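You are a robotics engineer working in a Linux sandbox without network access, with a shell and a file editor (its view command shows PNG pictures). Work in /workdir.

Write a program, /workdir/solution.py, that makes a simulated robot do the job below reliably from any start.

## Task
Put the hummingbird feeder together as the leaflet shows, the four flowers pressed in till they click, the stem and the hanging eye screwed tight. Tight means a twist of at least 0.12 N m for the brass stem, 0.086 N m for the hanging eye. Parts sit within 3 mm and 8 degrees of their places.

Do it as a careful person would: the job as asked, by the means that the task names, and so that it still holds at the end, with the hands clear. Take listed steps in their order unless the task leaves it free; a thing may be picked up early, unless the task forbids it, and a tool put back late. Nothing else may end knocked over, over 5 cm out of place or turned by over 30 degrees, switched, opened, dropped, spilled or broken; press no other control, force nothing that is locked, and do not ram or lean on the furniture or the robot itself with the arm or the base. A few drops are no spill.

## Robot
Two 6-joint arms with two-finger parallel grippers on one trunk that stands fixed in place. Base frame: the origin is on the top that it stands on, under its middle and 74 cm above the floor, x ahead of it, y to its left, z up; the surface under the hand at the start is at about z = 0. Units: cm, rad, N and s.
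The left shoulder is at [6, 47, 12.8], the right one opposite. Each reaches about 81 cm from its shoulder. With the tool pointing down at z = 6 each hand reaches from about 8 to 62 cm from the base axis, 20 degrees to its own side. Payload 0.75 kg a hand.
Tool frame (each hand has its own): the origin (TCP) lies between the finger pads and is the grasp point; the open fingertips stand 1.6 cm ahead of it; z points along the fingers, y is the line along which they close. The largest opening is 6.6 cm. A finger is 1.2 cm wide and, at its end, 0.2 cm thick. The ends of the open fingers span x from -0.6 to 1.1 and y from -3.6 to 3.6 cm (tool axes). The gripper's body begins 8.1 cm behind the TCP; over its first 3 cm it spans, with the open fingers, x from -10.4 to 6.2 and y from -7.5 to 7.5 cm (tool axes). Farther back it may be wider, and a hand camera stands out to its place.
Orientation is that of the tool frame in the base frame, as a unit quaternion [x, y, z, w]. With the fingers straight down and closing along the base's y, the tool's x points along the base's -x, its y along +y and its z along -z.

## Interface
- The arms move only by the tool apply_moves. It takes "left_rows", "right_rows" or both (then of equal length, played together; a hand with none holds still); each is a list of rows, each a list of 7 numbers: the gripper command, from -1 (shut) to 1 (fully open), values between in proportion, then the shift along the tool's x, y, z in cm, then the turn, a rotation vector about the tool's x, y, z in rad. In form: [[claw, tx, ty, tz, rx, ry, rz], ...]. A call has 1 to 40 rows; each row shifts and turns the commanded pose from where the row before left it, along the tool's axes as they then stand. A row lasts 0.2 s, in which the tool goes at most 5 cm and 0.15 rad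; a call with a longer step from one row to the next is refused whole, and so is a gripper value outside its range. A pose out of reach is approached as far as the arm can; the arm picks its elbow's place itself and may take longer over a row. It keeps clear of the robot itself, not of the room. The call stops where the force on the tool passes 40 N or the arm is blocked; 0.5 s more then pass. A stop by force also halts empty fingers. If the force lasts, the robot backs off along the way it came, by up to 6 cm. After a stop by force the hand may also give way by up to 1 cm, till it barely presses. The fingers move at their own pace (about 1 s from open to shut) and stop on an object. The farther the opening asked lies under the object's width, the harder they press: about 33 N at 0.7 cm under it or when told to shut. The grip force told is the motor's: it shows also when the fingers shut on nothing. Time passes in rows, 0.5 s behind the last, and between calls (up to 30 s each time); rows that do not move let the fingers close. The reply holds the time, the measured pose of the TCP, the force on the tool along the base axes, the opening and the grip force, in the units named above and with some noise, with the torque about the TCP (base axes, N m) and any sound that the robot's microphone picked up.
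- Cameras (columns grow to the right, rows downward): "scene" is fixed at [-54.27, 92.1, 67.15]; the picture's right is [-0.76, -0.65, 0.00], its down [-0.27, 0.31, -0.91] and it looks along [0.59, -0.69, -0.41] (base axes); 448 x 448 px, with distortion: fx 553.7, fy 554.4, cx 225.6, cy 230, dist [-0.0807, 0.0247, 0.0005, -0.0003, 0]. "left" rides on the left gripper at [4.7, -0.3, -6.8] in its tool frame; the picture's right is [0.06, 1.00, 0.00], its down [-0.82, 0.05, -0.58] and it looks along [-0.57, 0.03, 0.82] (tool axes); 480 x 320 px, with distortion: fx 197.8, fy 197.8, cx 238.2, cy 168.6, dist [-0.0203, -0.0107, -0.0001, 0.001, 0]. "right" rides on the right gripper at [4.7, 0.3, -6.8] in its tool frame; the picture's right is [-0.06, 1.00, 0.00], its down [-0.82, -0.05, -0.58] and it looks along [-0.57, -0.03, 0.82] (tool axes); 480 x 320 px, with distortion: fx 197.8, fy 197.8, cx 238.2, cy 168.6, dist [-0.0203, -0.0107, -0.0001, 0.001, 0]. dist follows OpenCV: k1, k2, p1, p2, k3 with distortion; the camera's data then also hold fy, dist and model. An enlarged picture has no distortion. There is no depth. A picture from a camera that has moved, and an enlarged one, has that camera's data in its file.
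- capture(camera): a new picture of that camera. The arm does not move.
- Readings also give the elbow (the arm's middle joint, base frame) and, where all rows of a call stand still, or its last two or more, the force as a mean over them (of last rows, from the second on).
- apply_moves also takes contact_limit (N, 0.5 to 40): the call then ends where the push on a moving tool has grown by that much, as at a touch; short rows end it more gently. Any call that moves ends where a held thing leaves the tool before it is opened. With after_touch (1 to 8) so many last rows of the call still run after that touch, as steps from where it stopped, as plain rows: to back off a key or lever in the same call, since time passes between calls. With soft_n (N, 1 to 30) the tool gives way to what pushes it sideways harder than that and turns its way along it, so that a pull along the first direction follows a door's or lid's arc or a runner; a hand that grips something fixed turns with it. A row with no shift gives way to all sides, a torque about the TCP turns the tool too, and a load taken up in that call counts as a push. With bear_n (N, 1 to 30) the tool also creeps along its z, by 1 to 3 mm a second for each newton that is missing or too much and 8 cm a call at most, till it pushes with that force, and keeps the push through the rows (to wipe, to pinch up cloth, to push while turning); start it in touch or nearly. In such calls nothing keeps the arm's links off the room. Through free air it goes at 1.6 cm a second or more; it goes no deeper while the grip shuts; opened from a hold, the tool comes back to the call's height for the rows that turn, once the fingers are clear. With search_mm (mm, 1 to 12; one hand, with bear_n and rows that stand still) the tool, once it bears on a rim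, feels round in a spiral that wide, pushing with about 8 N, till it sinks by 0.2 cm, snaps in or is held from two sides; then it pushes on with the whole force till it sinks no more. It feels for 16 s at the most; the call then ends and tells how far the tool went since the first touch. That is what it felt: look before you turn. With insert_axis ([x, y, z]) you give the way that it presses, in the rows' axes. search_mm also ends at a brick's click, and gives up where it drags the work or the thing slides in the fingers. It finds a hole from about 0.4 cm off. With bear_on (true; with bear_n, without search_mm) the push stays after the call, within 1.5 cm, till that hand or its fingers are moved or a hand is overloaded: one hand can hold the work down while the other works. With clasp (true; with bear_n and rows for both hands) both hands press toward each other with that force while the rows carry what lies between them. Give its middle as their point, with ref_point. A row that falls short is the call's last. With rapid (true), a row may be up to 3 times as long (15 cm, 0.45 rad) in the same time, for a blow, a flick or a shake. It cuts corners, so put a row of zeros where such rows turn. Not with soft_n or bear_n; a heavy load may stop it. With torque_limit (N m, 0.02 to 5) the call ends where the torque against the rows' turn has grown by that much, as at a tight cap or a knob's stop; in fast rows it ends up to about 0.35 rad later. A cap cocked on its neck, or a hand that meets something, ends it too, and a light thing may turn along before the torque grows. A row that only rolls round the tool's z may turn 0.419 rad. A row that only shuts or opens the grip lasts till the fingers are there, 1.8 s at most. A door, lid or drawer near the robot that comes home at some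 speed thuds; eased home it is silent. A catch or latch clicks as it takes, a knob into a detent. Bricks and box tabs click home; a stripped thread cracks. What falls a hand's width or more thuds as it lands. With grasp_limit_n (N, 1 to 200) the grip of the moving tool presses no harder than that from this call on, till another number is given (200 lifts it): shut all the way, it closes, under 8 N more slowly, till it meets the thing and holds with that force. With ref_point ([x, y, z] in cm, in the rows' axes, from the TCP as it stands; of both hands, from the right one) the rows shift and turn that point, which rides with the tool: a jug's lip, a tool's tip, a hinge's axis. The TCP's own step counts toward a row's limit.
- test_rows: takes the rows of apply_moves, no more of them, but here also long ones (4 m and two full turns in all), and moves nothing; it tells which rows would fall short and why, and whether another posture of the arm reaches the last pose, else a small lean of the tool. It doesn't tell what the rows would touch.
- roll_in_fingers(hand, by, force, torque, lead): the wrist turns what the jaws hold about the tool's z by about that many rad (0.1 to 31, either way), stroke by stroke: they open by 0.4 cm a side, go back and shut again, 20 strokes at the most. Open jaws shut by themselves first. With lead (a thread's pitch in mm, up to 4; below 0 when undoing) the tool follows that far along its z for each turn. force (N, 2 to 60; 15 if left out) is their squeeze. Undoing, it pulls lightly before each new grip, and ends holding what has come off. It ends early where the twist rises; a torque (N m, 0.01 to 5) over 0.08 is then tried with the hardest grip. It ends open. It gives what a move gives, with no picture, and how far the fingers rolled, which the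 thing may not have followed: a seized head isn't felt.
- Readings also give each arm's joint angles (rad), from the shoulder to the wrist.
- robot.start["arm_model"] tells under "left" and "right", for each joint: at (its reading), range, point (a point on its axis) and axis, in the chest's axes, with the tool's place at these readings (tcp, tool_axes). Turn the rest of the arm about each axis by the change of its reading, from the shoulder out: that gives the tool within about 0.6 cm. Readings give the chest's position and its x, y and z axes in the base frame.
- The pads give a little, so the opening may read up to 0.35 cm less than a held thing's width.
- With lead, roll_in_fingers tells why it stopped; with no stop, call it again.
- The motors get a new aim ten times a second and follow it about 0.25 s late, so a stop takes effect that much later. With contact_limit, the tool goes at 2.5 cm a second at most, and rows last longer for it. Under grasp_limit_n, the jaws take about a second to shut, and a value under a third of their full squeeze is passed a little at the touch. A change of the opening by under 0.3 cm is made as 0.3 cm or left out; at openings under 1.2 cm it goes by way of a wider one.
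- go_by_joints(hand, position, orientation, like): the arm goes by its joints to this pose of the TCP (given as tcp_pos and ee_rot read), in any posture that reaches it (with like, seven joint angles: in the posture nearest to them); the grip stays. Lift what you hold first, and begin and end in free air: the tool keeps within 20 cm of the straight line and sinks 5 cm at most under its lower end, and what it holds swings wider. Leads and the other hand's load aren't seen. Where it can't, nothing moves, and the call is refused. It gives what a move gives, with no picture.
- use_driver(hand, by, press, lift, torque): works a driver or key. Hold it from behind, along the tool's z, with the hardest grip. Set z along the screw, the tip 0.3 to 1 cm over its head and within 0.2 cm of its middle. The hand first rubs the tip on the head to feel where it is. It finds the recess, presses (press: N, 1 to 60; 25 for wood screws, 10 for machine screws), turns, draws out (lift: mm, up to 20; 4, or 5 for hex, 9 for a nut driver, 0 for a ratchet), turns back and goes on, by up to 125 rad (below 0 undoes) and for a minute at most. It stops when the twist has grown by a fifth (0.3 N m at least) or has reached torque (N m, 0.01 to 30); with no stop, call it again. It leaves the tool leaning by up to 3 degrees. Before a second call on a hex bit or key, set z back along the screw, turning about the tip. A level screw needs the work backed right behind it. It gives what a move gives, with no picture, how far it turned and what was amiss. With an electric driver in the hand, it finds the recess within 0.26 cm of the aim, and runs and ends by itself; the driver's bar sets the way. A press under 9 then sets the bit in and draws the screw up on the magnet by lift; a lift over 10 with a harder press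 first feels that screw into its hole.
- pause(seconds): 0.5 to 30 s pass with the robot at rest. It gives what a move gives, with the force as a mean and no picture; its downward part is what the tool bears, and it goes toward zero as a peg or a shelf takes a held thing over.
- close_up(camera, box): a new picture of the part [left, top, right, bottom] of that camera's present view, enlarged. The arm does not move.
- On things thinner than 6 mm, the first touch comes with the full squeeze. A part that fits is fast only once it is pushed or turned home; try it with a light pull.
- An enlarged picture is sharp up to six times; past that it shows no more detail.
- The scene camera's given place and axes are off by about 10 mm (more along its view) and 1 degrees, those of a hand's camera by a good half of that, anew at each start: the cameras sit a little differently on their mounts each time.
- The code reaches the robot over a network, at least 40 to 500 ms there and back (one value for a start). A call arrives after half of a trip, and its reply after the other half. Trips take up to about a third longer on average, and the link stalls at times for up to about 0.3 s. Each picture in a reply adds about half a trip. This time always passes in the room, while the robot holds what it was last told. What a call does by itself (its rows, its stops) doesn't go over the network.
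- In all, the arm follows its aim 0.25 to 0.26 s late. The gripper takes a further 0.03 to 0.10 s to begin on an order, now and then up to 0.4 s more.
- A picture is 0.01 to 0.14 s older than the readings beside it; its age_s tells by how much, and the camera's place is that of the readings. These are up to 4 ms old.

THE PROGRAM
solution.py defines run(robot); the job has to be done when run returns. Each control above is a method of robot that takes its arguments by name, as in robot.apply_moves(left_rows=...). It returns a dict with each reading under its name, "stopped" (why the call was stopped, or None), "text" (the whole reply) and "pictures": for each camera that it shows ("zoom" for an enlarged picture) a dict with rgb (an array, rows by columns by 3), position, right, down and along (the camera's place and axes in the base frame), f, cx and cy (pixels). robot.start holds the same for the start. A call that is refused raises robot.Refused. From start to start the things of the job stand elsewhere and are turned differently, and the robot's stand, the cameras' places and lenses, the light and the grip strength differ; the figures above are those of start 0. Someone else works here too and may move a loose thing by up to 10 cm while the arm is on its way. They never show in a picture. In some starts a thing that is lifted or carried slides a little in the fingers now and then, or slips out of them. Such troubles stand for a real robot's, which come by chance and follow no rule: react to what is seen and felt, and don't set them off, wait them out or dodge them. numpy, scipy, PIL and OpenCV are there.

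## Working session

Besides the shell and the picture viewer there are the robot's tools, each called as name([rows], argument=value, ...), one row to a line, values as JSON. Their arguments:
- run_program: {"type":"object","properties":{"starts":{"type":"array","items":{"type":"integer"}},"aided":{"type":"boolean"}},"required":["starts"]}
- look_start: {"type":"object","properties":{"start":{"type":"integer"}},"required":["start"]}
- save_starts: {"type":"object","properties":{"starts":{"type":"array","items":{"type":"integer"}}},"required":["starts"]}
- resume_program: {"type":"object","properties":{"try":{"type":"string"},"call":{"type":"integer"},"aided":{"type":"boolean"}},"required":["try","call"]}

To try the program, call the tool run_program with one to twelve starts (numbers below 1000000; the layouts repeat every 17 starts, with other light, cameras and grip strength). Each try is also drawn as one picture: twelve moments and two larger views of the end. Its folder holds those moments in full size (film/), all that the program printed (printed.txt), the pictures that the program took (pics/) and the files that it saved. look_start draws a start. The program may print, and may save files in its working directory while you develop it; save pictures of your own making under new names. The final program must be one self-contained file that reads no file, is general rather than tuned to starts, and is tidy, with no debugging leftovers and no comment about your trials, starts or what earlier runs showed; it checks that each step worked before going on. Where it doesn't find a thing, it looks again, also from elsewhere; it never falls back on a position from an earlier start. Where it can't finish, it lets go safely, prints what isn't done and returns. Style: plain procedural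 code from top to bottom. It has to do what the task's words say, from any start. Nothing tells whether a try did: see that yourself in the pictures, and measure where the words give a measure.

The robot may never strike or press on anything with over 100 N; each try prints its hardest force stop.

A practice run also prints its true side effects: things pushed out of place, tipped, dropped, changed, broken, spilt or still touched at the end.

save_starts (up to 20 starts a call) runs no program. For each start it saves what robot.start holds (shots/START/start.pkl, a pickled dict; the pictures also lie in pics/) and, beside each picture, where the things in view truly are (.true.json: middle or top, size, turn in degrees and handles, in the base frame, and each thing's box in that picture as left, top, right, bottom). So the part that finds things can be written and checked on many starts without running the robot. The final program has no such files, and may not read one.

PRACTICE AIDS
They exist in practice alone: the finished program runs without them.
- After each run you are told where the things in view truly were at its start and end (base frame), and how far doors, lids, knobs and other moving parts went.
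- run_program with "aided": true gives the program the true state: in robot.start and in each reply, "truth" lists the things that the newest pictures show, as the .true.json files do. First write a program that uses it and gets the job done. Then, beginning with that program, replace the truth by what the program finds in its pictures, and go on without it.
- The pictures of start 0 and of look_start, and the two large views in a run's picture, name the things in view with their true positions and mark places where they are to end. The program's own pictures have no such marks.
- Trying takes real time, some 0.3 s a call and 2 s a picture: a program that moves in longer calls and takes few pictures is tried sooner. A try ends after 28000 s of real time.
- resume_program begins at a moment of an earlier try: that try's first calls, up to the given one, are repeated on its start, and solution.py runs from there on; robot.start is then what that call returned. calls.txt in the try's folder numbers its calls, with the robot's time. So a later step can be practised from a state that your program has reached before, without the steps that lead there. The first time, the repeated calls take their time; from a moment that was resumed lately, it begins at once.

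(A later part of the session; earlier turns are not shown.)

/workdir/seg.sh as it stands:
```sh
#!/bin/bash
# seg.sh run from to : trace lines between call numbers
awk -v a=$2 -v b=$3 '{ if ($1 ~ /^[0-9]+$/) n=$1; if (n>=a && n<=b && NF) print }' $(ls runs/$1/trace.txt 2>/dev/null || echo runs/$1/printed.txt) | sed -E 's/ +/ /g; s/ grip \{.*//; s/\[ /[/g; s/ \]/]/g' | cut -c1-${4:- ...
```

```bash
cd /workdir && cat src/z_run.py src/d_shapes.py src/e_fitting.py
```

```text
# ---------------------------------------------------------------- the job

STEPS = {"dish": set_dish, "cover": fit_cover, "flower": fit_flower, "stem": partial(fit_screw, "stem"), "moat": fit_moat,
         "eye": partial(fit_screw, "eye")}
MOST_SETBACKS = 12


def begin(robot):
    start = robot.start
    state.clear()
    state.update(robot=robot, reading=start, wood={}, tips={}, heard=[], parts=[], misread=[], setbacks=0, tightest=TIGHTEST_GAP,
                 errors={hand: np.zeros(12) for hand in HANDS}, claw=dict.fromkeys(HANDS, FULL_OPENING),
                 trail={hand: -JOG / 4 for hand in HANDS})
    state["shoulder"] = {hand: np.add(start["arm_model"][hand]["point"][1], start["chest position"]) for hand in HANDS}
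    state["aim"] = {hand: read_pose(hand) for hand in HANDS}


def fly(hand, goal):
    follow(hand, sweep(hand, joints(hand), joints_for(hand, *goal)))


def survey():
    """Pictures of the whole table from both hands; after each setback they are taken from other places."""
    views, shift = [], 1.2 * (heading(0.0) - heading(2.4 * state["setbacks"]))
    for hand in HANDS:
        fly(hand, park_pose(hand))
    for hand in HANDS:
        for pose in SURVEY:
            fly(hand, shifted(survey_pose(hand, *pose), shift))
            views.append(capture(hand))
        fly(hand, park_pose(hand))
    return views


def highest_first():
    return sorted(HANDS, key=lambda hand: -tool_pose(hand)[0][2])


def free_hands():
    """Set down what the hands hold and take them out of the way."""
    for hand in highest_first():
        part, pos = load_of(hand), tool_pose(hand)[0]
        if part and opening(hand) < 0.3:
            part.pop("held")
        elif not part:
            ease(hand)
            if opening(hand) > 0.07 and state["claw"][hand] == 0:
                set_claw(hand, opening(hand) + 2.5)
        if pos[2] < 22 or np.linalg.norm(pos - tool_pose(OTHER[hand])[0]) < 20:
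            withdraw(hand)
    for hand in HANDS:
        if load_of(hand):
            park(OTHER[hand])
            with suppress(Trouble):
                sight_held(capture(hand), load_of(hand))
            put_aside(hand, load_of(hand))
    for hand in highest_first():
        park(hand)
        set_claw(hand, FULL_OPENING)


def still_seated(part, views):
    views = best_views(views, centre(part), RADIUS[part["kind"]] + 1, 4)
    return locate(single(part["kind"]), spun(part["pose"], part["kind"], 0.2), views, 1.0, 0.4, [0.03, 0.03, 0.2])[1] > 0.35


def look_around():
    """Find the block, the feeder and the parts anew."""
    views = survey()
    plan = plan_view(views)[0]
    state["block"] = find_block(plan)
    covers = likely_spots(plan, "cover")
    if covers and fitted("cover"):
        state["parts"] = fitted()
        note_feeder((covers[0], state["feeder"][1]))
        sight_feeder(best_views(views, covers[0], RADIUS["cover"], 1), 4)
        state["parts"] = [part for part in fitted() if part.get("fast") or still_seated(part, views)]
    else:
        state["parts"] = []
    note_parts(views)


def uncover():
    """Take the cover off whatever it has fallen on, and look again."""
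    for cover in loose("cover"):
        if cover["pose"][0][2] > 0.55:
            hand = take(cover)[0]
            go(hand, lifted(hand, tool_pose(hand), 5))
            put_aside(hand, cover)
            look_around()


def undone():
    return [kind for kind in STEPS if sum(bool(part.get("fast")) for part in fitted(kind)) < NEEDED[kind]]


def run(robot):
    begin(robot)
    views = survey()
    calibrate(views)
    take_stock(views)
    in_order = True
    while undone() and state["setbacks"] < MOST_SETBACKS:
        try:
            if not in_order:
                free_hands()
                look_around()
                uncover()
            in_order = True
            STEPS[undone()[0]]()
            state["tightest"] = TIGHTEST_GAP
        except (Trouble, robot.Refused) as trouble:
            print("Setback:", trouble)
            state["setbacks"] += 1
            in_order = False
    try:
        free_hands()
    except (Trouble, robot.Refused) as trouble:
        print("The hands are not clear:", trouble)
    print("Not done: " + ", ".join(undone()) if undone() else "The feeder is put together.")


# ---------------------------------------------------------------- shapes

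# Cross sections (radius, height) of the parts, which are round but for the details in part_edges.
SECTIONS = {
    "dish": [[(0, 0.25), (0.9, 0.25), (0.9, 4.4), (0.7, 4.7), (0.3, 4.7), (0.3, 5.9), (0, 5.9)]],
    "cover": [[(0.98, 0.9), (2, 0.9), (2, 0), (7.6, 0), (7.6, 0.9), (7.4, 1.1), (1.72, 1.1), (1.72, 2.7), (0.98, 2.7)],
              [(9.15, 0), (9.55, 0), (9.55, 0.5), (9.15, 0.5)]],
    "flower": [[(0, 0), (0.32, 0), (0.45, 0.88), (0.83, 0.95), (1.17, 1.45), (1.27, 2.15), (1.15, 2.15),
                (0.6, 1.52), (0.5, 2.0), (0.19, 2.1), (0.19, 1.2), (0, 1.2)]],
    "stem": [[(0.3, 0), (1.35, 0), (1.35, 1.4), (0.7, 1.4), (0.7, 8.5), (0.3, 8.5), (0.3, 11.4), (0, 11.4), (0, 1), (0.3, 1)]],
    "moat": [[(0.35, 0), (2.5, 0), (2.7, 2), (2.4, 2), (2.3, 0.3), (0.8, 0.3), (0.8, 2), (0.35, 2)]],
    "eye": [[(0.3, 0), (0.95, 0), (0.95, 1.6), (0, 1.6), (0, 0.9), (0.3, 0.9)]]}
DISH_WALL = [(6.4, 0.25), (6.7, 0), (7.0, 2.7), (6.8, 2.7)]  # clear, so it hides nothing
PETALS = (1.45, 0.174, 2.2)  # mean radius, its swing and the height of the flower's rim
RING = (1.17, 0.23, 2.9)  # the eye's ring: radius, the wire's radius and the height of its middle
PORT_RADIUS, PORTS = 0.5, 4.7 * about(2, np.arange(4) * np.pi / 2)[:, :, 0] + 1.1 * UP
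LENGTH = {"dish": 5.9, "cover": 2.7, "flower": 2.2, "stem": 11.4, "moat": 2.0, "eye": 4.3}
RADIUS = {"dish": 7.0, "cover": 9.6, "flower": 1.5, "stem": 1.35, "moat": 2.7, "eye": 1.4}
SEAT = {"dish": 0.0, "cover": 2.1, "flower": 2.35, "stem": 4.8, "moat": 13.3, "eye": 15.3}  # height of each part's foot in the feeder
COLOUR = {"dish": "pale", "cover": "red", "flower": "yellow", "stem": "brass", "moat": "green", "eye": "brass"}
SYMMETRY = {"cover": 4, "flower": 5, "eye": 2}
CELL = 0.05


def circle(radius, height, count=None):
    angle = np.linspace(0, 2 * np.pi, count or int(14 + 22 * np.sqrt(radius)), endpoint=False)
    return np.column_stack([radius * np.cos(angle), radius * np.sin(angle), np.full_like(angle, height)])


def crease(points):
    """Edge rows (point, direction, radius, slope, side) of a sharp closed edge."""
    along = unit(np.roll(points, -1, axis=0) - np.roll(points, 1, axis=0))
    return np.column_stack([points, along, np.tile([0, 0, 1], (len(points), 1))])


def flanks(points, along, radius, slope):
    """Edge rows of both outlines of a round surface whose axis runs through these points."""
    rows = np.column_stack([points, np.broadcast_to(along, points.shape), radius + 0 * points[:, 0], slope + 0 * points[:, 0]])
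    return np.vstack([np.column_stack([rows, np.full(len(rows), side)]) for side in (-1, 1)])


def petals():
    points = circle(1, 0, 60)
    return points * (PETALS[0] + PETALS[1] * np.cos(5 * np.arctan2(points[:, 1:2], points[:, :1]))) + PETALS[2] * UP


def ring():
    return circle(RING[0], 0, 40)[:, [0, 2, 1]] + RING[2] * UP


def cover_marks():
    """Edge rows of what shows how the cover is turned: its spokes and its ports."""
    ways = heading(np.pi / 4 + np.arange(4) * np.pi / 2)
    spokes = [flanks(np.outer(np.arange(7.8, 9, 0.1), way) + 0.25 * UP, way, 0.27, 0) for way in ways]
    return np.vstack(spokes + [crease(circle(PORT_RADIUS, 0) + port) for port in PORTS])


def part_edges(kind):
    rows = []
    for section in map(np.array, SECTIONS[kind] + [DISH_WALL] * (kind == "dish")):
        sides = np.roll(section, -1, axis=0) - section
        bends = np.sum(unit(sides) * unit(np.roll(sides, 1, axis=0)), axis=1)
        for (radius, z), (out, up), bend in zip(section, sides, bends):
            if radius > 0 and bend < 0.75 and not (kind == "flower" and z > 2.1):
                rows.append(crease(circle(radius, z)))
            if radius > 0 and up > 0.25:
                share = np.linspace(0, 1, int(3 + 5 * up ** 0.7))[1:-1]
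                rows.append(flanks(np.outer(z + up * share, UP), UP, radius + out * share, -out / up))
    if kind == "cover":
        rows.append(cover_marks())
    if kind == "flower":
        rows.append(crease(petals()))
    if kind == "eye":
        rows.append(flanks(ring(), crease(ring())[:, 3:6], RING[1], 0))
    return np.vstack(rows)


@cache
def skin(kind):
    """Points all over a part's surface."""
    step, points = max(LENGTH[kind], 2 * RADIUS[kind]) / 40, []
    for section in map(np.array, SECTIONS[kind] + [DISH_WALL + [(0, 0)]] * (kind == "dish")):
        for start, end in zip(section, np.roll(section, -1, axis=0)):
            for radius, z in np.linspace(start, end, int(np.linalg.norm(end - start) / step) + 1, endpoint=False):
                points.append(circle(radius, z, int(6.3 * radius / step) + 1))
    if kind == "flower":
        points += [petals() * [share, share, 1] for share in (0.9, 0.95, 1)]
    if kind == "eye":
        points += [ring() + RING[1] * way for way in np.vstack([np.eye(3), -np.eye(3)])]
    return np.vstack(points)


@cache
def shape(*stack):
    """Edges and cross-section map of parts (kind, height) that share an axis."""
    edges, solid = [], np.zeros((int(20 / CELL), int(10 / CELL)), np.uint8)
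    for kind, z in stack:
        rows = part_edges(kind) + z * np.eye(9)[2]
        edges.append(rows[rows[:, 2] > 3] if kind == "dish" and len(stack) > 1 else rows)
        for section in SECTIONS[kind]:
            cv2.fillPoly(solid, [np.round(np.add(section, [0, z + 0.5]) / CELL).astype(np.int32)], 1)
    return {"stack": stack, "edges": np.vstack(edges), "solid": cv2.erode(solid, np.ones((3, 3))) > 0,
            "middle": UP * (stack[0][1] + LENGTH[stack[0][0]] / 2)}


def single(kind):
    return shape((kind, 0))


# ---------------------------------------------------------------- fitting shapes to pictures

def outline(model, pose, view, anywhere=False):
    """The edge points of a shape that the camera sees: points, normals of their sight planes, pixels,
    normals in the picture, pixels per cm along these, and which rows of the shape they are."""
    cam_pos, cam_rot = camera(view)
    lens = (cam_pos - pose[0]) @ pose[1]
    points, axis, (radius, slope, side) = model["edges"][:, :3], model["edges"][:, 3:6], model["edges"].T[6:, :, None]
    along = np.sum((points - lens) * axis, axis=1, keepdims=True)
    across = points - lens - along * axis
    cos = -(slope * along + radius) / np.linalg.norm(across, axis=1, keepdims=True)
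    out = cos * unit(across) + side * np.sqrt(np.maximum(1 - cos ** 2, 1e-6)) * np.cross(axis, unit(across))
    points, normals = points + radius * out, unit(out + slope * axis) @ pose[1].T
    sight = points + np.geomspace(0.1, np.linalg.norm(np.ptp(points, axis=0)), 30)[:, None, None] * unit(lens - points)
    cells = np.stack([np.hypot(sight[..., 0], sight[..., 1]), sight[..., 2] + 0.5], axis=-1) / CELL
    cells = np.clip(cells + 0.5, 0, np.subtract(model["solid"].shape[::-1], 1)).astype(int)
    hidden = model["solid"][cells[..., 1], cells[..., 0]]
    if model["stack"][0][0] == "eye":
        hidden |= np.hypot(np.hypot(sight[..., 0], sight[..., 2] - RING[2]) - RING[0], sight[..., 1]) < 0.93 * RING[1]
    points = points @ pose[1].T + pose[0]
    pixels = project(view, points)
    rows = np.flatnonzero(~hidden.any(axis=0) & (abs(cos[:, 0]) < 0.97)
                          & (pixels[:, 0] > -999 if anywhere else in_sight(view, points, pixels)))
    flat = normals[rows] @ cam_rot[:, :2]
    scale = view["lens"][0, 0] / np.linalg.norm(flat, axis=1) / ((points[rows] - cam_pos) @ cam_rot[:, 2])
    return points[rows], normals[rows], pixels[rows], unit(flat), scale, rows


def middle_of(model, pose):
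    return pose[0] + pose[1] @ model["middle"]


def nearest_edges(view, pixels, normals, reach):
    """Offsets along the normals to the best edge within about reach pixels, and how clear each is (0 to 1)."""
    step = max(0.5, reach / 10, 0.3 * view["zoom"])
    offsets = step * np.arange(-int(2 * reach / step) - 3, int(2 * reach / step) + 4)
    strips = (pixels[:, None] + offsets[:, None] * normals[:, None])
    beside = 0.7 * view["zoom"] * normals[:, None, ::-1] * [1, -1]
    colour = sum(cv2.remap(view["rgb"], np.float32(strips + k * beside), None, cv2.INTER_LINEAR,
                           borderMode=cv2.BORDER_REPLICATE) for k in (-1, 0, 1)) / 3
    change = np.linalg.norm(colour[:, 2:] - colour[:, :-2], axis=2) * view["zoom"] / step
    change /= np.sqrt(np.linalg.norm(colour[:, 1:-1], axis=2) + 40)
    before, here, after = change[:, :-2], change[:, 1:-1], change[:, 2:]
    peaks = offsets[2:-2] + step * (after - before) / np.maximum(4 * here - 2 * before - 2 * after, 1e-6)
    clear = np.where((here > before) & (here >= after), here ** 2 / (here ** 2 + 1), 0)
    best = np.arange(len(pixels)), np.argmax(clear * np.exp(-0.5 * (peaks / reach) ** 2), axis=1)
    return np.where(clear[best] > 0, peaks[best], 0), clear[best]


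def fit(model, pose, views, shift, twist, axes=np.eye(3)):
    """The pose that lays a shape's edges on those of the pictures, and the share of its edges that are found.
    shift and twist say how far off the given pose may be, along and about the axes."""
    expected, middle = pose, middle_of(model, pose)
    stiffness = block_diag(*(axes / np.square(give) @ axes.T for give in (shift, twist)))
    for reach in np.geomspace(3.0, 0.7, 9):
        centre = middle_of(model, pose)
        matrix = stiffness.copy()
        pull = -stiffness @ np.concatenate([centre - middle, turn_between(expected[1], pose[1])])
        found = []
        for view in views:
            points, normals, pixels, flat, scale, _ = outline(model, pose, view)
            if len(points) > 5:
                noise = view["zoom"] ** 0.7
                off, clear = nearest_edges(view, pixels, flat, reach * noise)
                weight = clear / (1 + (off / (0.7 * reach * noise)) ** 2) ** 2
                slopes = np.column_stack([normals, np.cross(points - centre, normals)]) * scale[:, None]
                matrix += slopes.T * weight @ slopes / (1.5 * noise) ** 2
                pull += slopes.T * weight @ off / (1.5 * noise) ** 2
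                found += list(clear * np.exp(-0.5 * (off / noise) ** 2))
        change = np.linalg.solve(matrix, pull)
        rot = turn(change[3:]) @ pose[1]
        pose = centre + change[:3] - rot @ model["middle"], rot
    return pose, sum(found) / (len(found) + 10)


def clues(view, colour, step):
    """A coarse map, in cells of step pixels, of the edges' direction (doubled), the colour's match and what is in sight."""
    match = colours(view)[colour]
    small = [cv2.resize(np.float32(image), None, fx=1 / step, fy=1 / step, interpolation=cv2.INTER_AREA)
             for image in (view["rgb"], match, finger_mask(view) & (match < 0.1) | view.get("covered", False))]
    level = np.sqrt(np.linalg.norm(small[0], axis=2, keepdims=True) + 40)
    slope = (cv2.Sobel(small[0], -1, 1, 0) + 1j * cv2.Sobel(small[0], -1, 0, 1)) / level / 4
    doubled = (slope ** 2).sum(axis=2) / ((abs(slope) ** 2).sum(axis=2) + 2)
    field = np.dstack([doubled.real, doubled.imag, np.tanh(small[1] / 0.1), np.ones_like(small[1])]) * (small[2] < 0.3)[..., None]
    return np.pad(cv2.GaussianBlur(np.float32(field), (0, 0), 0.6), ((1, 1), (1, 1), (0, 0)))


def silhouette(view, points, step):
    """The cells, of step pixels, that a cloud of points covers, and those just round it."""
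    cells = np.clip((project(view, points) + 0.5) // step, -60, max(view["rgb"].shape) // step + 60).astype(int)
    corner, mask = cells.min(axis=0) - 4, np.zeros(np.ptp(cells, axis=0) + 9, np.uint8)
    mask[tuple((cells - corner).T)] = 1
    mask = cv2.morphologyEx(mask, cv2.MORPH_CLOSE, np.ones((3, 3)))
    return np.argwhere(mask) + corner, np.argwhere(cv2.dilate(mask, np.ones((5, 5))) > mask) + corner


def search(model, poses, view, within, level=UP):
    """Slide each pose, by up to within cm across the level, to where it suits the picture best.
    Returns (score, pose), the best first."""
    kind, height = model["stack"][0]
    cam_pos, cam_rot = camera(view)
    per_cm = view["lens"][0, 0] / max((middle_of(model, poses[0]) - cam_pos) @ cam_rot[:, 2], 3)
    step = max(1.0, per_cm * max(0.07 * np.sqrt(RADIUS[kind]), within / 20))
    field = clues(view, COLOUR[kind], step)
    span = int(within * per_cm / step)
    offsets = np.argwhere(np.hypot(*np.ogrid[-span:span + 1, -span:span + 1]) <= span) - span

    def under(cells):
        x, y = np.moveaxis(np.clip(cells + offsets[:, None] + 1, 0, np.subtract(field.shape[1::-1], 1)), -1, 0)
        return field[y, x]

    found = []
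    for pose in poses:
        pixels, flat = outline(model, pose, view, anywhere=True)[2:4]
        some = slice(None, None, len(pixels) // 200 + 1)
        doubled, edges = (flat[some] @ [1, 1j]) ** 2, under(((pixels[some] + 0.5) // step).astype(int))
        score = (edges[..., 0] @ doubled.real + edges[..., 1] @ doubled.imag) / (edges[..., 3].sum(axis=1) + 0.15 * len(doubled) + 1)
        area, halo = (under(cells[::len(cells) // 150 + 1]) for cells in silhouette(view, placed(skin(kind) + height * UP, pose), step))
        for cells, worth in ((area, 0.4 * area[..., 2]), (halo, -0.8 * np.maximum(halo[..., 2], 0))):
            score += worth.sum(axis=1) / (cells[..., 3].sum(axis=1) + 0.15 * cells.shape[1])
        middle = middle_of(model, pose)
        ray = cam_rot @ np.linalg.solve(view["lens"], np.append(project(view, middle) + step * offsets[score.argmax()], 1))
        found.append((score.max(), shifted(pose, cam_pos + ray * ((middle - cam_pos) @ level) / (ray @ level) - middle)))
    return sorted(found, key=lambda each: -each[0])


def locate(model, poses, views, within, shift, twist, axes=np.eye(3)):
    """The best fit near any of these poses, and the share of its edges that are found."""
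    found = search(model, poses, views[0], within, axes[:, 2])
    if within > 1:
        found = search(model, [pose for _, pose in found[:6]], views[0], within / 3, axes[:, 2])
    fits = [fit(model, pose, views, shift, twist, axes) for _, pose in found[:3]]
    return max(fits, key=lambda each: each[1])


def spun(pose, kind, step=None):
    """A pose with all the turns about the part's axis that look different."""
    step = step or 0.25 / RADIUS[kind]
    count = int(np.pi / SYMMETRY[kind] / step) if kind in SYMMETRY else 0
    return [(pose[0], pose[1] @ about(2, step * k)) for k in range(-count, count + 1)]
```

```bash
cd /workdir && ./seg.sh 069_start73 680 740 220 | cut -c1-220 | head -120
```

```text
 680 1347 sink: True gap 0.05 L tip [42.66 6. 0.74] push 1.4 w 6.59
 684 1350 sight_held: 0.72 moat [42.86 5.54 4.1] t3 | true t3 err [0.06 0.04 -0.] held [0.14 0.06 2.26] ax [0.16 0.]
 684 1350 take: L tip [42.92 5.58 3.83] push 0.5 w 5.22 True skew -0.16 foot [0.14 0.06 2.26]
 684 1350 enter moat
 689 1362 sight_held: 0.71 moat [17.35 0.59 19.17] t2 | true t1 err [0.05 -0.21 -0.03] held [0.17 0.07 2.26] ax [0.12 -0.]
 689 1362 sight_feeder: 0.62 cover [19.88 -1.16 3.29] t2 | true t0 err [0.08 -0.16 -0.21] lean [-0.04 -0.01]
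 689 1362 aim: move [2.61 -0.55 -2.14] true [3.07 -0.3 -2.]
 704 1386 sink: False gap 0.82 L tip [19.17 -1.29 16.43] push 10.7 w 5.11
 708 1390 sight_held: 0.69 moat [16.56 0.48 19.87] t15 | true t16 err [-0.04 -0.22 -0.13] held [0.36 -0.02 1.99] ax [-0.09 0.04]
 708 1390 sight_feeder: 0.64 cover [19.95 -1.08 3.32] t2 | true t0 err [0.15 -0.08 -0.18] lean [-0.04 0.02]
 708 1390 aim: move [2.93 0.26 -2.84] true [3.62 0.14 -2.]
 725 1418 sink: True gap 0.03 L tip [19.4 -0.89 15.39] push 3.7 w 5.08
 727 1421 sink: False gap 2.42 L tip [19.37 -0.95 15.16] push 11.5 w 5.04
 733 1426 sight_feeder: 0.46 cover [19.95 -1.17 3.45] t1 | true t0 err [0.05 -0.07 -0.05] lean [0. -0.02]
 733 1426 PRINT Setback: the moat is not where it was
 733 1426 free_hands =====
 738 1444 look_around =====
```

```bash
cd /workdir && python3 rv.py 069_start73 689 708 733 && cat rv.py | head -40; cat src/b_arm.py
```

```text
"""view fits of a full run: python3 rv.py run n1 n2 ..."""
from off import *
from common import grid
import copy
class Run:
    def __init__(s, name):
        s.name = name; s.D = pickle.load(open(glob.glob('runs/%s/log.pkl' % name)[0], 'rb')); s.log = s.D['log']
    def at(s, n):
        """state and view at picture call n"""
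        C.begin(Fake(s.D['start'])); C.state.update(copy.deepcopy(s.D['fixed']))
        C.state['reading'] = next((r for _, _, r in s.log[:n][::-1] if 'left_joint angles' in r), s.D['start'])
        name, kw, r = s.log[n - 1]; C.state.update(copy.deepcopy(r.get('state', {}))); C.state['errors'] = s.D['fixed']['errors']
        if not r['pictures']: return None
        v = C.make_view(kw['camera'], dec(list(r['pictures'].values())[0])); v['truth'] = r.get('truth') or []; v['n'] = n
        return v
    def events(s, n): return [e for e in s.D['events'] if e[0] == n]
def full(v, items, k=2, text=''):
    im = cv2.resize(np.clip(v['rgb'], 0, 255).astype(np.uint8), None, fx=k, fy=k, interpolation=cv2.INTER_CUBIC)
    for (m, p), cl in zip(items, [(0, 255, 255), (255, 0, 255), (0, 255, 0)] * 3):
        for x, y in (C.outline(m, p, v)[2] + .5) * k - .5: cv2.circle(im, (int(x * 8), int(y * 8)), 7, cl, -1, cv2.LINE_AA, 3)
    cv2.putText(im, text, (2, 14), 0, 0.5, (255, 255, 255), 1, cv2.LINE_AA); return im
def items_of(R, n):
    out = []
    for _, name, pose, kind in R.events(n):
        if name in ('sight_held', 'sight_loose', 'sight_standing', 'sight_across'): out.append((C.single(kind), pose))
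        if name == 'sight_feeder': out.append((C.shape(*[(k, round(p['seat'][0][2], 1)) for k in ('cover', 'dish', 'stem', 'moat') for p in C.fitted(k)]), pose))
    return out
if __name__ == '__main__':
    ims = []; crop = False
    for a in sys.argv[1:]:
        if a == '-c': crop = True
        elif '_' in a: R = Run(a)
        else:
            v = R.at(int(a)); it = items_of(R, int(a))
            ims.append(draw(v, it[:1], 400, text=a) if crop else full(v, it, 1.5, R.name + ' ' + a))
    grid(ims, 4 if crop else 2)


# ---------------------------------------------------------------- arms

UPPER_ARM, UPPER_ARM_BEND, FOREARM, WRIST_TO_TCP = 30.594, 0.1974, 30.0, 19.97
JOINT_LOW = np.array([-3.0, -1.75, 0.15, -2.0, 0.3, -2.95])
JOINT_HIGH = np.array([3.0, 1.18, 3.0, 2.0, 2.16, 2.95])
FULL_OPENING = 6.6
SHOULDER_SAG = 0.0008  # rad for each cm of reach
SHOULDER_GIVE = 0.001  # rad for each N
JOG = np.array([0.008, 0, -0.014, -0.02, 0.022, 0.02])  # frees the joints and hardly moves the TCP


def forward(hand, q):
    """TCP position, tool rotation and elbow position at joint angles q (one set or many)."""
    waist = about(2, q[..., 0])
    elbow = state["shoulder"][hand] + UPPER_ARM * (waist @ about(1, q[..., 1] + UPPER_ARM_BEND))[..., 2]
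    forearm = waist @ about(1, q[..., 1] + q[..., 2])
    rot = forearm @ about(2, q[..., 3]) @ about(1, q[..., 4]) @ about(2, q[..., 5])
    return elbow + FOREARM * forearm[..., 2] + WRIST_TO_TCP * rot[..., 2], rot, elbow


def joints_for(hand, pos, rot):
    """Joint readings that truly put the tool at this pose (or these poses); nan if out of reach."""
    wrist = pos - WRIST_TO_TCP * rot[..., 2] - state["shoulder"][hand]
    span = np.linalg.norm(wrist, axis=-1)
    waist = np.arctan2(wrist[..., 1], wrist[..., 0])
    slope = np.arccos(wrist[..., 2] / span)
    reach = np.clip(span, 1.0, UPPER_ARM + FOREARM - 1e-6)
    upper = slope - np.arccos((reach ** 2 + UPPER_ARM ** 2 - FOREARM ** 2) / (2 * reach * UPPER_ARM))
    lower = slope + np.arccos((reach ** 2 + FOREARM ** 2 - UPPER_ARM ** 2) / (2 * reach * FOREARM))
    m = np.swapaxes(about(2, waist) @ about(1, lower), -1, -2) @ rot
    q = np.stack([waist, upper - UPPER_ARM_BEND, lower - upper + UPPER_ARM_BEND,
                  np.arctan2(m[..., 1, 2], m[..., 0, 2]), np.arccos(np.clip(m[..., 2, 2], -1, 1)),
                  np.arctan2(m[..., 2, 1], -m[..., 2, 0])], axis=-1)
    return np.where((span > reach)[..., None], np.nan, q - state["errors"][hand][:6])


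def reachable(hand, q):
    if np.isnan(q).any():
        raise Trouble("a pose is out of the %s arm's reach" % hand)
    return q


def joints(hand):
    """Joint readings, signed so that both arms count alike."""
    flip = -SIDE[hand]
    return np.delete(state["reading"][hand + "_joint angles"], 2) * [flip, 1, 1, flip, 1, flip]


def aimed_joints(hand):
    return joints_for(hand, *state["aim"][hand]) + state["errors"][hand][:6]


def read_pose(hand):
    return np.array(state["reading"][hand + "_tcp_pos"], float), forward(hand, joints(hand))[1]


def corrected(hand, q, tcp):
    """Where the tool truly is: the reading, corrected by the calibrated joint offsets."""
    pos, rot, _ = forward(hand, q + state["errors"][hand][:6])
    return pos + tcp - forward(hand, q)[0], rot


def tool_pose(hand):
    return corrected(hand, joints(hand), read_pose(hand)[0])


def opening(hand):
    return state["reading"][hand + "_grip_width"]


def reach_of(hand, pos):
    return np.linalg.norm((pos - state["shoulder"][hand])[..., :2], axis=-1)


def push(hand):
    """Downward push in N as the shoulder feels it; the other joints' friction drops out."""
    reading, pos = state["reading"], read_pose(hand)[0]
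    torque = np.cross(pos - state["shoulder"][hand], reading[hand + "_wrist_force"])
    torque += 100 * np.array(reading[hand + "_moment"])
    return -torque @ about(2, joints(hand)[0])[:, 1] / reach_of(hand, pos)


def listen(reply):
    state["heard"] += [line for line in reply["text"].splitlines() if line.startswith("heard")]
    return reply


def play(hand, aims, rest=1, **options):
    """Command the tool through a list of poses; returns why it was stopped, if it was."""
    poses, claw = [state["aim"][hand], *aims], 2 * state["claw"][hand] / FULL_OPENING - 1
    poses += poses[-1:] * rest
    rows = [[claw, *(a[1].T @ (b[0] - a[0])), *(a[1].T @ turn_between(a[1], b[1]))] for a, b in zip(poses, poses[1:])]
    for first in range(0, len(rows), 40):
        batch = np.array(rows[first:first + 40], float).tolist()
        state["reading"] = listen(state["robot"].apply_moves(**{hand + "_rows": batch}, **options))
        state["aim"][hand] = poses[first + len(batch)]
        if state["reading"]["stopped"]:
            state["aim"] = {each: read_pose(each) for each in HANDS}
            return state["reading"]["stopped"]
    return None


def between(start, end, step, swing=0.12):
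    """Evenly spaced poses on the straight way from one pose to another."""
    shift, spin = end[0] - start[0], turn_between(start[1], end[1])
    count = int(np.ceil(max(np.linalg.norm(shift) / step, np.linalg.norm(spin) / swing, 1e-6)))
    return [(start[0] + shift * i / count, turn(spin * i / count) @ start[1]) for i in range(1, count + 1)]


def drive(hand, route, rest=1, **options):
    """Command the arm through a list of joint angles."""
    aims = [state["aim"][hand]]
    for pose in zip(*forward(hand, reachable(hand, np.array(route)))[:2]):
        aims += between(aims[-1], pose, 4.0, 0.145)
    stopped = play(hand, aims[1:], rest, **options)
    if stopped:
        raise Trouble("the %s arm was stopped: %s" % (hand, stopped))


def with_lag(hand, route, lag):
    """Commands for a route: the joints trail them, and the shoulder much more so when it lifts."""
    lag = np.tile(lag, (len(route), 1))
    lifting = np.diff(route[:, 1], prepend=joints(hand)[1]) < 0
    sag = -SHOULDER_SAG * reach_of(hand, forward(hand, route)[0])
    lag[:, 1] = np.where(lifting, np.minimum(lag[:, 1], sag), np.maximum(lag[:, 1], -0.006))
    return route + lag


def straight(hand, start, goal, step=1.5):
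    """Joint angles along the straight way between two true poses."""
    return reachable(hand, joints_for(hand, *map(np.array, zip(*between(start, goal, step)))))


def go(hand, goal, step=1.5):
    drive(hand, with_lag(hand, straight(hand, tool_pose(hand), goal, step), aimed_joints(hand) - joints(hand)))


def raised(hand, pose, by):
    """The pose that the shoulder alone lifts this one to."""
    q = reachable(hand, joints_for(hand, *pose)) + state["errors"][hand][:6]
    q[1] -= by / reach_of(hand, pose[0])
    return forward(hand, q)[:2]


def landing(hand, point, height):
    """The pose that the shoulder alone takes the tool to, for a point of it to be at this height."""
    pos, rot = tool_pose(hand)
    shoulder, waist = state["shoulder"][hand], about(2, joints(hand)[0] + state["errors"][hand][0])
    outward, _, up = (pos + rot @ point - shoulder) @ waist
    swing = turn(waist[:, 1] * (np.arctan2(up, outward) - np.arcsin((height - shoulder[2]) / np.hypot(up, outward))))
    return shoulder + swing @ (pos - shoulder), swing @ rot


def settle(hand, goal, point, within=0.07):
    """Set all joints but the shoulder so that a point of the tool will land on its goal. The joints stick,
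    so each try jogs them loose and lets them arrive from the same side."""
    target = goal[0] + goal[1] @ point
    for attempt in range(14):
        pos, rot = landing(hand, point, target[2])
        off = joints_for(hand, *goal) - joints_for(hand, pos, rot)
        off[1] = 0
        if np.linalg.norm(pos + rot @ point - target) < within * (1 + attempt / 10) and abs(off).max() < 0.02:
            return
        if attempt:
            state["trail"][hand] += off / min(attempt, 2)
        aim = joints(hand) + off + state["trail"][hand]
        aim[1] = aimed_joints(hand)[1]
        drive(hand, [aim + JOG, aim + JOG, aim])


def sink(hand, point, height, limit, step=0.15):
    """Lower a point of the tool by the shoulder alone, which keeps it from straying.
    False if the hand bears with limit N before it is at that height."""
    for _ in range(50):
        pos, rot = tool_pose(hand)
        gap = (pos + rot @ point)[2] - height
        if gap < 0.07 or push(hand) >= limit:
            break
        aim = aimed_joints(hand)
        aim[1] = max(aim[1], joints(hand)[1] - 0.008) + min(step, max(0.7 * gap, 0.1)) / reach_of(hand, pos)
        drive(hand, [aim])
    return gap < 0.07


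def set_claw(hand, width, **options):
    state["claw"][hand] = float(np.clip(width, 0, FULL_OPENING))
    play(hand, [], **options)


def roll(hand, angle, point, step=0.4, **options):
    """Roll the wrist about a point of the tool; returns why it was stopped, if it was."""
    pos, rot = state["aim"][hand]
    rots = rot @ about(2, np.linspace(0, angle, int(abs(angle) / step) + 2)[1:])
    stopped = play(hand, [(pos, r) for r in rots], ref_point=list(map(float, point)), **options)
    if not stopped:
        state["aim"][hand] = pos + (rot - rots[-1]) @ point, rots[-1]
    return stopped


def bear(hand, force):
    """Set the shoulder to push down with about this many N; its friction holds it between -5 and 4."""
    aim = aimed_joints(hand)
    aim[1] += np.clip(force - push(hand), -25, 15) * SHOULDER_GIVE
    drive(hand, [aim], rest=0)


def sweep(hand, q_from, q_to):
    """Joint angles along an arc round the shoulder, with height and reach changing evenly."""
    ends = forward(hand, np.array([q_from, q_to]) + state["errors"][hand][:6])[0] - state["shoulder"][hand]
    angle, reach = np.arctan2(ends[:, 1], ends[:, 0]), np.hypot(ends[:, 0], ends[:, 1])
    length = np.linalg.norm([np.ptp(angle) * reach.max(), np.ptp(reach), np.ptp(ends[:, 2])])
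    change = q_to - q_from
    swing = abs(change[[0, 3, 5]]).sum() + abs(change[[1, 2, 4]].sum())
    count = int(max(length / 2.0, swing / 0.09)) + 2
    share = (1 - np.cos(np.linspace(0, np.pi, count + 1))) / 2
    plain = q_from + np.outer(share, change)
    rot = forward(hand, plain + state["errors"][hand][:6])[1]
    angle, reach, height = (np.interp(share, [0, 1], v) for v in (angle, reach, ends[:, 2]))
    pos = np.column_stack([reach * np.cos(angle), reach * np.sin(angle), height]) + state["shoulder"][hand]
    route = joints_for(hand, pos, rot)[1:]
    return route if ((route > JOINT_LOW - 0.05) & (route < JOINT_HIGH + 0.05)).all() else plain[1:]


def follow(hand, route):
    drive(hand, with_lag(hand, route, np.zeros(6)), rest=2)
```

View /workdir/m1.png

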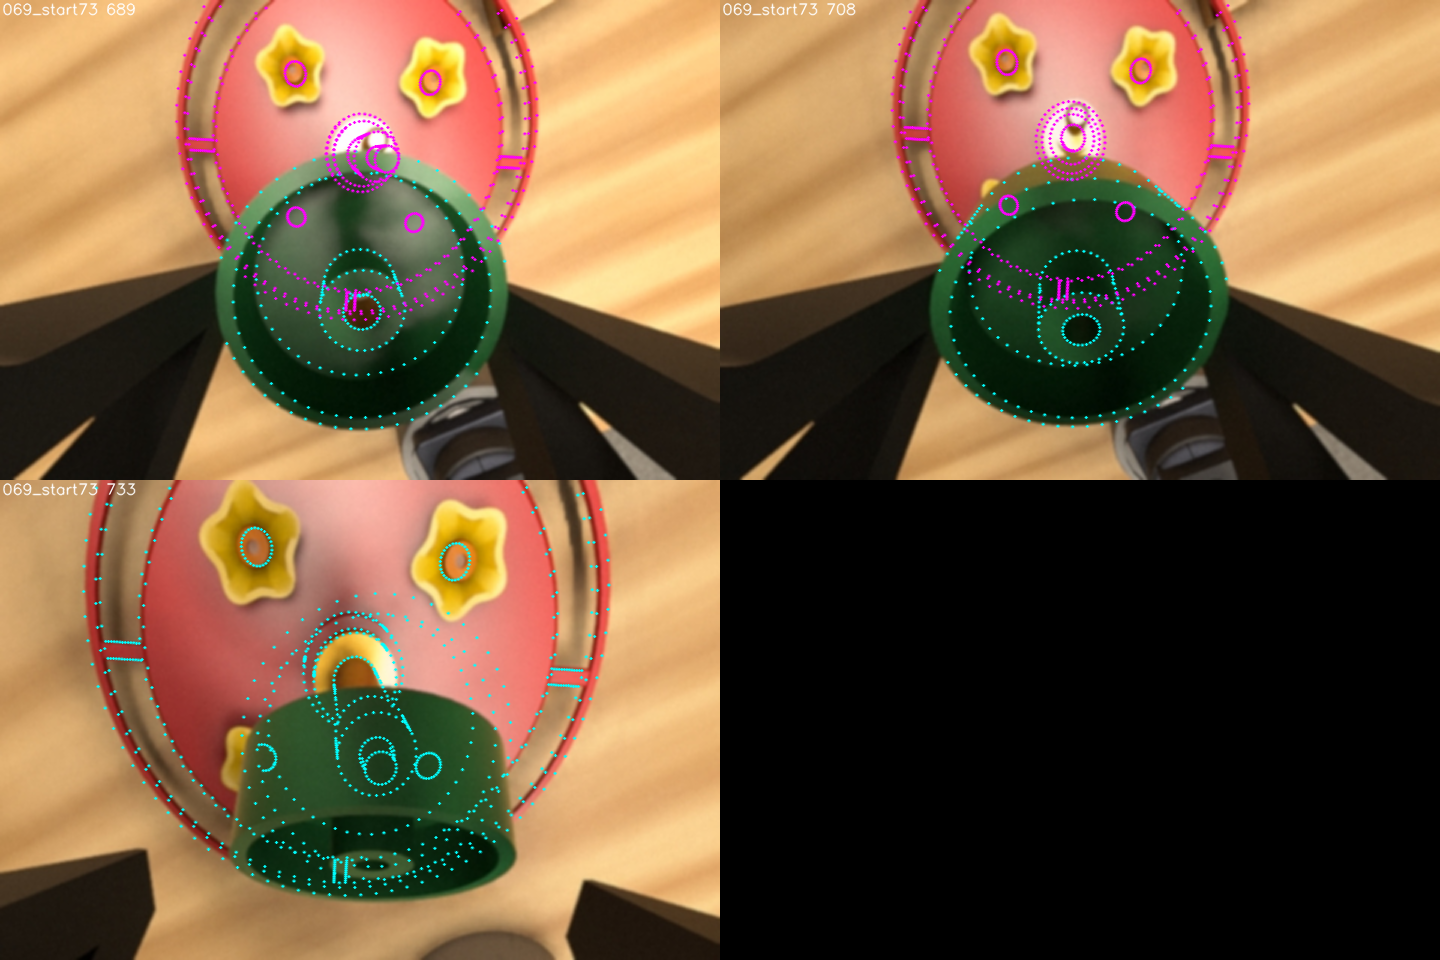

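```bash
cd /workdir && cat src/dev.py | sed -n 1,88p; cat off.py | head -50; for f in runs/0{54,55,56,62,69}_start*/trace.txt; do awk -v n=$(basename $(dirname $f)) '/enter moat/{m=1} /enter eye|free_hands/{m=0} m&&/sight_feeder/{l=$(NF-1)" "$NF} m&&/aim:/{print n, $1, l, $4,$5,$6,$7,$8,$9,$10,$11}' $f; done | tr -d '[]' | awk '{dx=$6-$10; dy=$7-$11; printf "%s %s lean %s %s err %.2f\n",$1,$2,$3,$4,sqrt(dx*dx+dy*dy)}' | sort -k7 -n | tail -22
```

```text
# ================================================================ DEV ONLY
import pickle, time, traceback, copy, sys
np.set_printoptions(precision=2, suppress=True, linewidth=170)
LOG = []; EVENTS = []; FIXED = {}
class Spy:
    def __init__(s, robot): s.r = robot; s.start = robot.start; s.Refused = robot.Refused; s.n = 0; s.truth = robot.start.get('truth')
    def __getattr__(s, name):
        def call(**kw):
            r = getattr(s.r, name)(**kw); s.n += 1
            if r.get('truth'): s.truth = r['truth']
            e = {k: v for k, v in r.items() if k not in ('pictures', 'text')}
            e['pictures'] = {c: dict(p, rgb=cv2.imencode('.jpg', p['rgb'][..., ::-1], [1, 97, cv2.IMWRITE_JPEG_SAMPLING_FACTOR, cv2.IMWRITE_JPEG_SAMPLING_FACTOR_444])[1]) for c, p in r.get('pictures', {}).items()}
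            if e['pictures']: e['state'] = copy.deepcopy({k: state[k] for k in ('parts', 'feeder', 'site', 'claw', 'aim', 'trail', 'errors', 'block', 'setbacks') if k in state})
            heard = [l for l in r['text'].splitlines() if l.startswith('heard')]; e['heard'] = heard
            LOG.append((name, kw, e))
            if r.get('stopped'): say('stopped:', r['stopped'][:90])
            if heard: say(*heard)
            return r
        return call
DEPTH = [0]
TRACE = []; _print = print; MOST_SETBACKS = 6
def say(*a): TRACE.append(' '.join(map(str, ('%4d %5.0f %s' % (state['robot'].n, state['reading']['clock'], ' ' * DEPTH[0]),) + a)))
def print(*a):
    say('PRINT', *a); _print(state['robot'].n, ' '.join(map(str, a))[:170])
def dev_truth(name, near=None):
    T = [t for t in (state['robot'].truth or []) if name in t['name'] and (name != 'feeder')]
    return sorted(T, key=lambda t: 0 if near is None else np.linalg.norm(t['centre'] - near))
def vs(kind, pose):
    c = middle_of(single(kind), pose); T = dev_truth(kind, c)
    return '%s %s t%.0f' % (kind, c, np.degrees(tipped(pose))) + (' | true t%d err %s' % (T[0]['tilt'], c - T[0]['centre']) if T else '')
LAST = {}
def trace(name, before=None, after=None):
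    f = globals().get(name)
    if f is None: return
    def g(*a, **k):
        if before: say(name, before(*a, **k))
        DEPTH[0] += bool(before)
        try: r = f(*a, **k)
        finally: DEPTH[0] -= bool(before)
        LAST[name] = r
        if after:
            t = after(r, *a, **k)
            if t is not None: say(name + ':', t)
        if name in ('sight_held', 'sight_feeder', 'sight_standing', 'sight_across', 'aim'): EVENTS.append((state['robot'].n, name, copy.deepcopy(r), a[1]['kind'] if len(a) > 1 and isinstance(a[1], dict) else None))
        return r
    globals()[name] = g
def hand_state(h): return '%s tip %s push %.1f w %.2f' % (h[0].upper(), placed(TIP, tool_pose(h)), push(h), opening(h))
for n in ('set_dish', 'fit_cover', 'set_flower', 'fit_screw', 'fit_moat', 'free_hands', 'look_around', 'uncover', 'tighten_stem', 'tighten_eye', 'hold_feeder', 'screw_down', 'press_flower'): trace(n, lambda *a: '=====')
for n in ('fit', 'locate', 'recognise', 'best_grip'): trace(n)
for n in ('take_stock', 'look_around'): trace(n, None, lambda r, *a: ' '.join('%s%.0f%s' % (p['kind'], np.degrees(tipped(p['pose'])), centre(p)[:2].round().astype(int)) for p in state['parts']))
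trace('nudge', lambda p, *a: p['kind']); trace('best_push', None, lambda r, *a: '%.1f %s %s %s' % (r[0], r[1], r[2][0], r[3][0]))
trace('choose_site', None, lambda r: r)
trace('take', lambda p: p['kind'], lambda r, p: '%s %s skew %.2f foot %s' % (hand_state(r[0]), r[1], skew_of(p), p['held'][0]))
trace('identify', None, lambda r, h, p: '%s %.2f %s  grip %s' % (h, LAST['recognise'][0], vs(p['kind'], LAST['recognise'][1]), {k: round(float(v), 2) for k, v in LAST['best_grip'].items() if k != 'hand'}))
trace('sight_across', None, lambda r, v, p: '%.2f %s' % (LAST['locate'][1], vs(p['kind'], r)))
trace('in_line', None, lambda r, p, h: '%s felt %.2f' % (r, h))
trace('swing_round', lambda h, p, y: '%.2f' % (y[0] - bearing(state['site'] - state['shoulder'][h])), lambda r, *a: r)
trace('twist', None, lambda r, h: '%.2f %s other %.0f' % (r, hand_state(h), push(OTHER[h])))
trace('sight_standing', None, lambda r, v, p: '%.2f %s' % (LAST['locate'][1], vs(p['kind'], r)))
trace('sight_held', None, lambda r, v, p, *a: '%.2f %s  held %s ax %s' % (fit(single(p['kind']), r, [v], 0.01, 0.001)[1], vs(p['kind'], r), p['held'][0], p['held'][1][:2, 2]))
trace('sight_feeder', None, lambda r, v, *a: '%.2f %s lean %s' % (LAST['locate'][1], vs('cover', compose(r, (2.1 * UP, np.eye(3)))) if fitted('cover') else vs('dish', r), r[1][:2, 2]))
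trace('put_down', lambda h, p, s: p['kind'], lambda r, h, p, s: vs(p['kind'], p['pose']))
trace('enter', lambda h, p, *a: p['kind'])
def aim_note(r, h, p, entry, viewer):
    tool = tool_pose(h); d = placed(p['held'][0], r) - placed(p['held'][0], tool); A = about(2, bearing(tool[1][:, 0])); t = ''
    T, F = dev_truth(p['kind'], placed(p['held'][0], tool)), dev_truth('cover' if fitted('cover') else 'dish')
    if T and F and p['kind'] != 'flower': t = 'true %s' % (np.append(np.subtract(F[0]['centre'], T[0]['centre'])[:2], entry[2] - T[0]['foot_top_z'][0]) @ A)
    elif T: t = 'true z %.2f' % (entry[2] - T[0]['foot_top_z'][0])
    return 'move %s %s' % (d @ A, t)
trace('aim', None, aim_note)
trace('sink', None, lambda r, h, pt, z, *a: '%s gap %.2f %s' % (r, placed(pt, tool_pose(h))[2] - z, hand_state(h)))
trace('bear', None, lambda r, h, f: '%.0f %s' % (f, hand_state(h)) if push(h) > 19 and opening(h) < 0.5 else None)
trace('roll', None, lambda r, h, a, *b, **k: None if a < 0.1 else 'q5 %.2f Mz %.2f %s other %.0f' % (joints(h)[5], state['reading'][h + '_moment'][2], hand_state(h), push(OTHER[h])))
STEPS.update(dish=set_dish, cover=fit_cover, stem=partial(fit_screw, 'stem'), moat=fit_moat, eye=partial(fit_screw, 'eye'))
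main_run = run
def run(robot):
    t0 = time.time()
    try:
        main_run(Spy(robot))
    except Exception:
        print(' > '.join('%s:%d' % (f.name, f.lineno) for f in traceback.extract_tb(sys.exc_info()[2]) if f.name != 'g'), repr(sys.exc_info()[1]))
    finally:
        st = {k: v for k, v in robot.start.items() if k != 'pictures'}
        pickle.dump(dict(start=st, log=LOG, events=EVENTS, fixed={k: state.get(k) for k in ('errors', 'wood', 'tips', 'table', 'fixtures', 'block')}), open('log.pkl', 'wb'))
        open('trace.txt', 'w').write('\n'.join(TRACE) + '\n')
        print('calls', len(LOG), 'real', round(time.time() - t0), 'cpu', round(time.process_time()), 'clock', state['reading']['clock'])
"""offline helpers: load a run's log and rebuild views"""
import pickle, cv2, numpy as np, glob, importlib, sys
import core as C
np.set_printoptions(precision=2, suppress=True, linewidth=170)
def path(s): return glob.glob('runs/03[01]_start%d/log.pkl' % s)[0]
class Fake:
    def __init__(s, st): s.start = st
def dec(p): return dict(p, rgb=cv2.imdecode(p['rgb'], 1)[..., ::-1].copy())
def load(f):
    D = pickle.load(open(f, 'rb'))
    C.begin(Fake(D['start']))
    views = []; truth = {}; last = None
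    for n, (name, kw, r) in enumerate(D['log']):
        if 'left_joint angles' in r: C.state['reading'] = r
        for c, p in r['pictures'].items():
            h = kw.get('camera')
            if h in C.HANDS:
                p = dec(p); v = C.make_view(h, p); v['n'] = n + 1; v['truth'] = r.get('truth'); v['next'] = next((q['truth'] for _, _, q in D['log'][n + 1:n + 2] if q.get('truth')), []); views.append(v)
        for t in r.get('truth') or []: truth[(t['name'], tuple(t['centre']))] = t
    return D, views, list(truth.values())

def tpose(t, kind):
    """true pose from a truth record (upright or simple cases)"""
    c = np.array(t['centre'], float); R = C.about(2, np.radians(t['yaw'])) @ C.about(0, np.radians(t['tilt']))
    return c - R @ (C.UP * C.LENGTH[kind] / 2), R
def draw(v, items, size=300, pad=1.25, col=(0, 255, 255), text=''):
    """crop round the shapes with outlines drawn"""
    P = [C.outline(m, p, v)[2] for m, p in items]; A = np.vstack(P)
    if len(A) < 3: return np.zeros((size, size, 3), np.uint8)
    c = (A.min(0) + A.max(0)) / 2; r = max(np.ptp(A, axis=0).max() / 2 * pad, 8); k = size / 2 / r
    M = np.array([[k, 0, size / 2 - k * c[0]], [0, k, size / 2 - k * c[1]]])
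    im = cv2.warpAffine(np.clip(v['rgb'], 0, 255).astype(np.uint8), M, (size, size), flags=cv2.INTER_CUBIC)
    im = (255 * (im / 255.) ** 0.75).astype(np.uint8)
    for Q, cl in zip(P, [col, (255, 0, 255), (0, 255, 0), (255, 255, 255)] * 5):
        for x, y in Q @ M[:, :2].T + M[:, 2]: cv2.circle(im, (int(x * 8), int(y * 8)), 6, cl, -1, cv2.LINE_AA, 3)
    cv2.putText(im, text, (2, 11), 0, 0.38, (255, 255, 255), 1, cv2.LINE_AA)
    return im
069_start70 970 lean -0. 0.01 err 0.56
054_start21 808 lean -0.01 0.01 err 0.59
056_start47 651 lean 0. 0. err 0.72
069_start73 689 lean -0.04 -0.01 err 0.72
069_start73 708 lean -0.04 0.02 err 0.74
055_start35 670 lean -0. move err 1.94
056_start38 842 lean 0. move err 2.06
056_start40 746 lean -0. move err 2.19
069_start74 748 lean -0. move err 2.22
054_start23 907 lean -0. move err 2.24
056_start39 903 lean -0. move err 2.25
069_start64 687 lean 0. move err 2.44
062_start52 760 lean -0. move err 2.60
062_start54 661 lean 0. move err 2.61
069_start68 931 lean 0. move err 2.62
054_start20 675 lean 0. move err 2.63
069_start71 681 lean 0. move err 2.67
069_start65 968 lean 0. move err 2.76
055_start34 1074 lean 0.01 0.01 err 2.88
062_start58 903 lean 0. 0.01 err 3.18
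055_start33 754 lean -0. -0.01 err 3.55
069_start66 879 lean -0. 0.01 err 4.07
```

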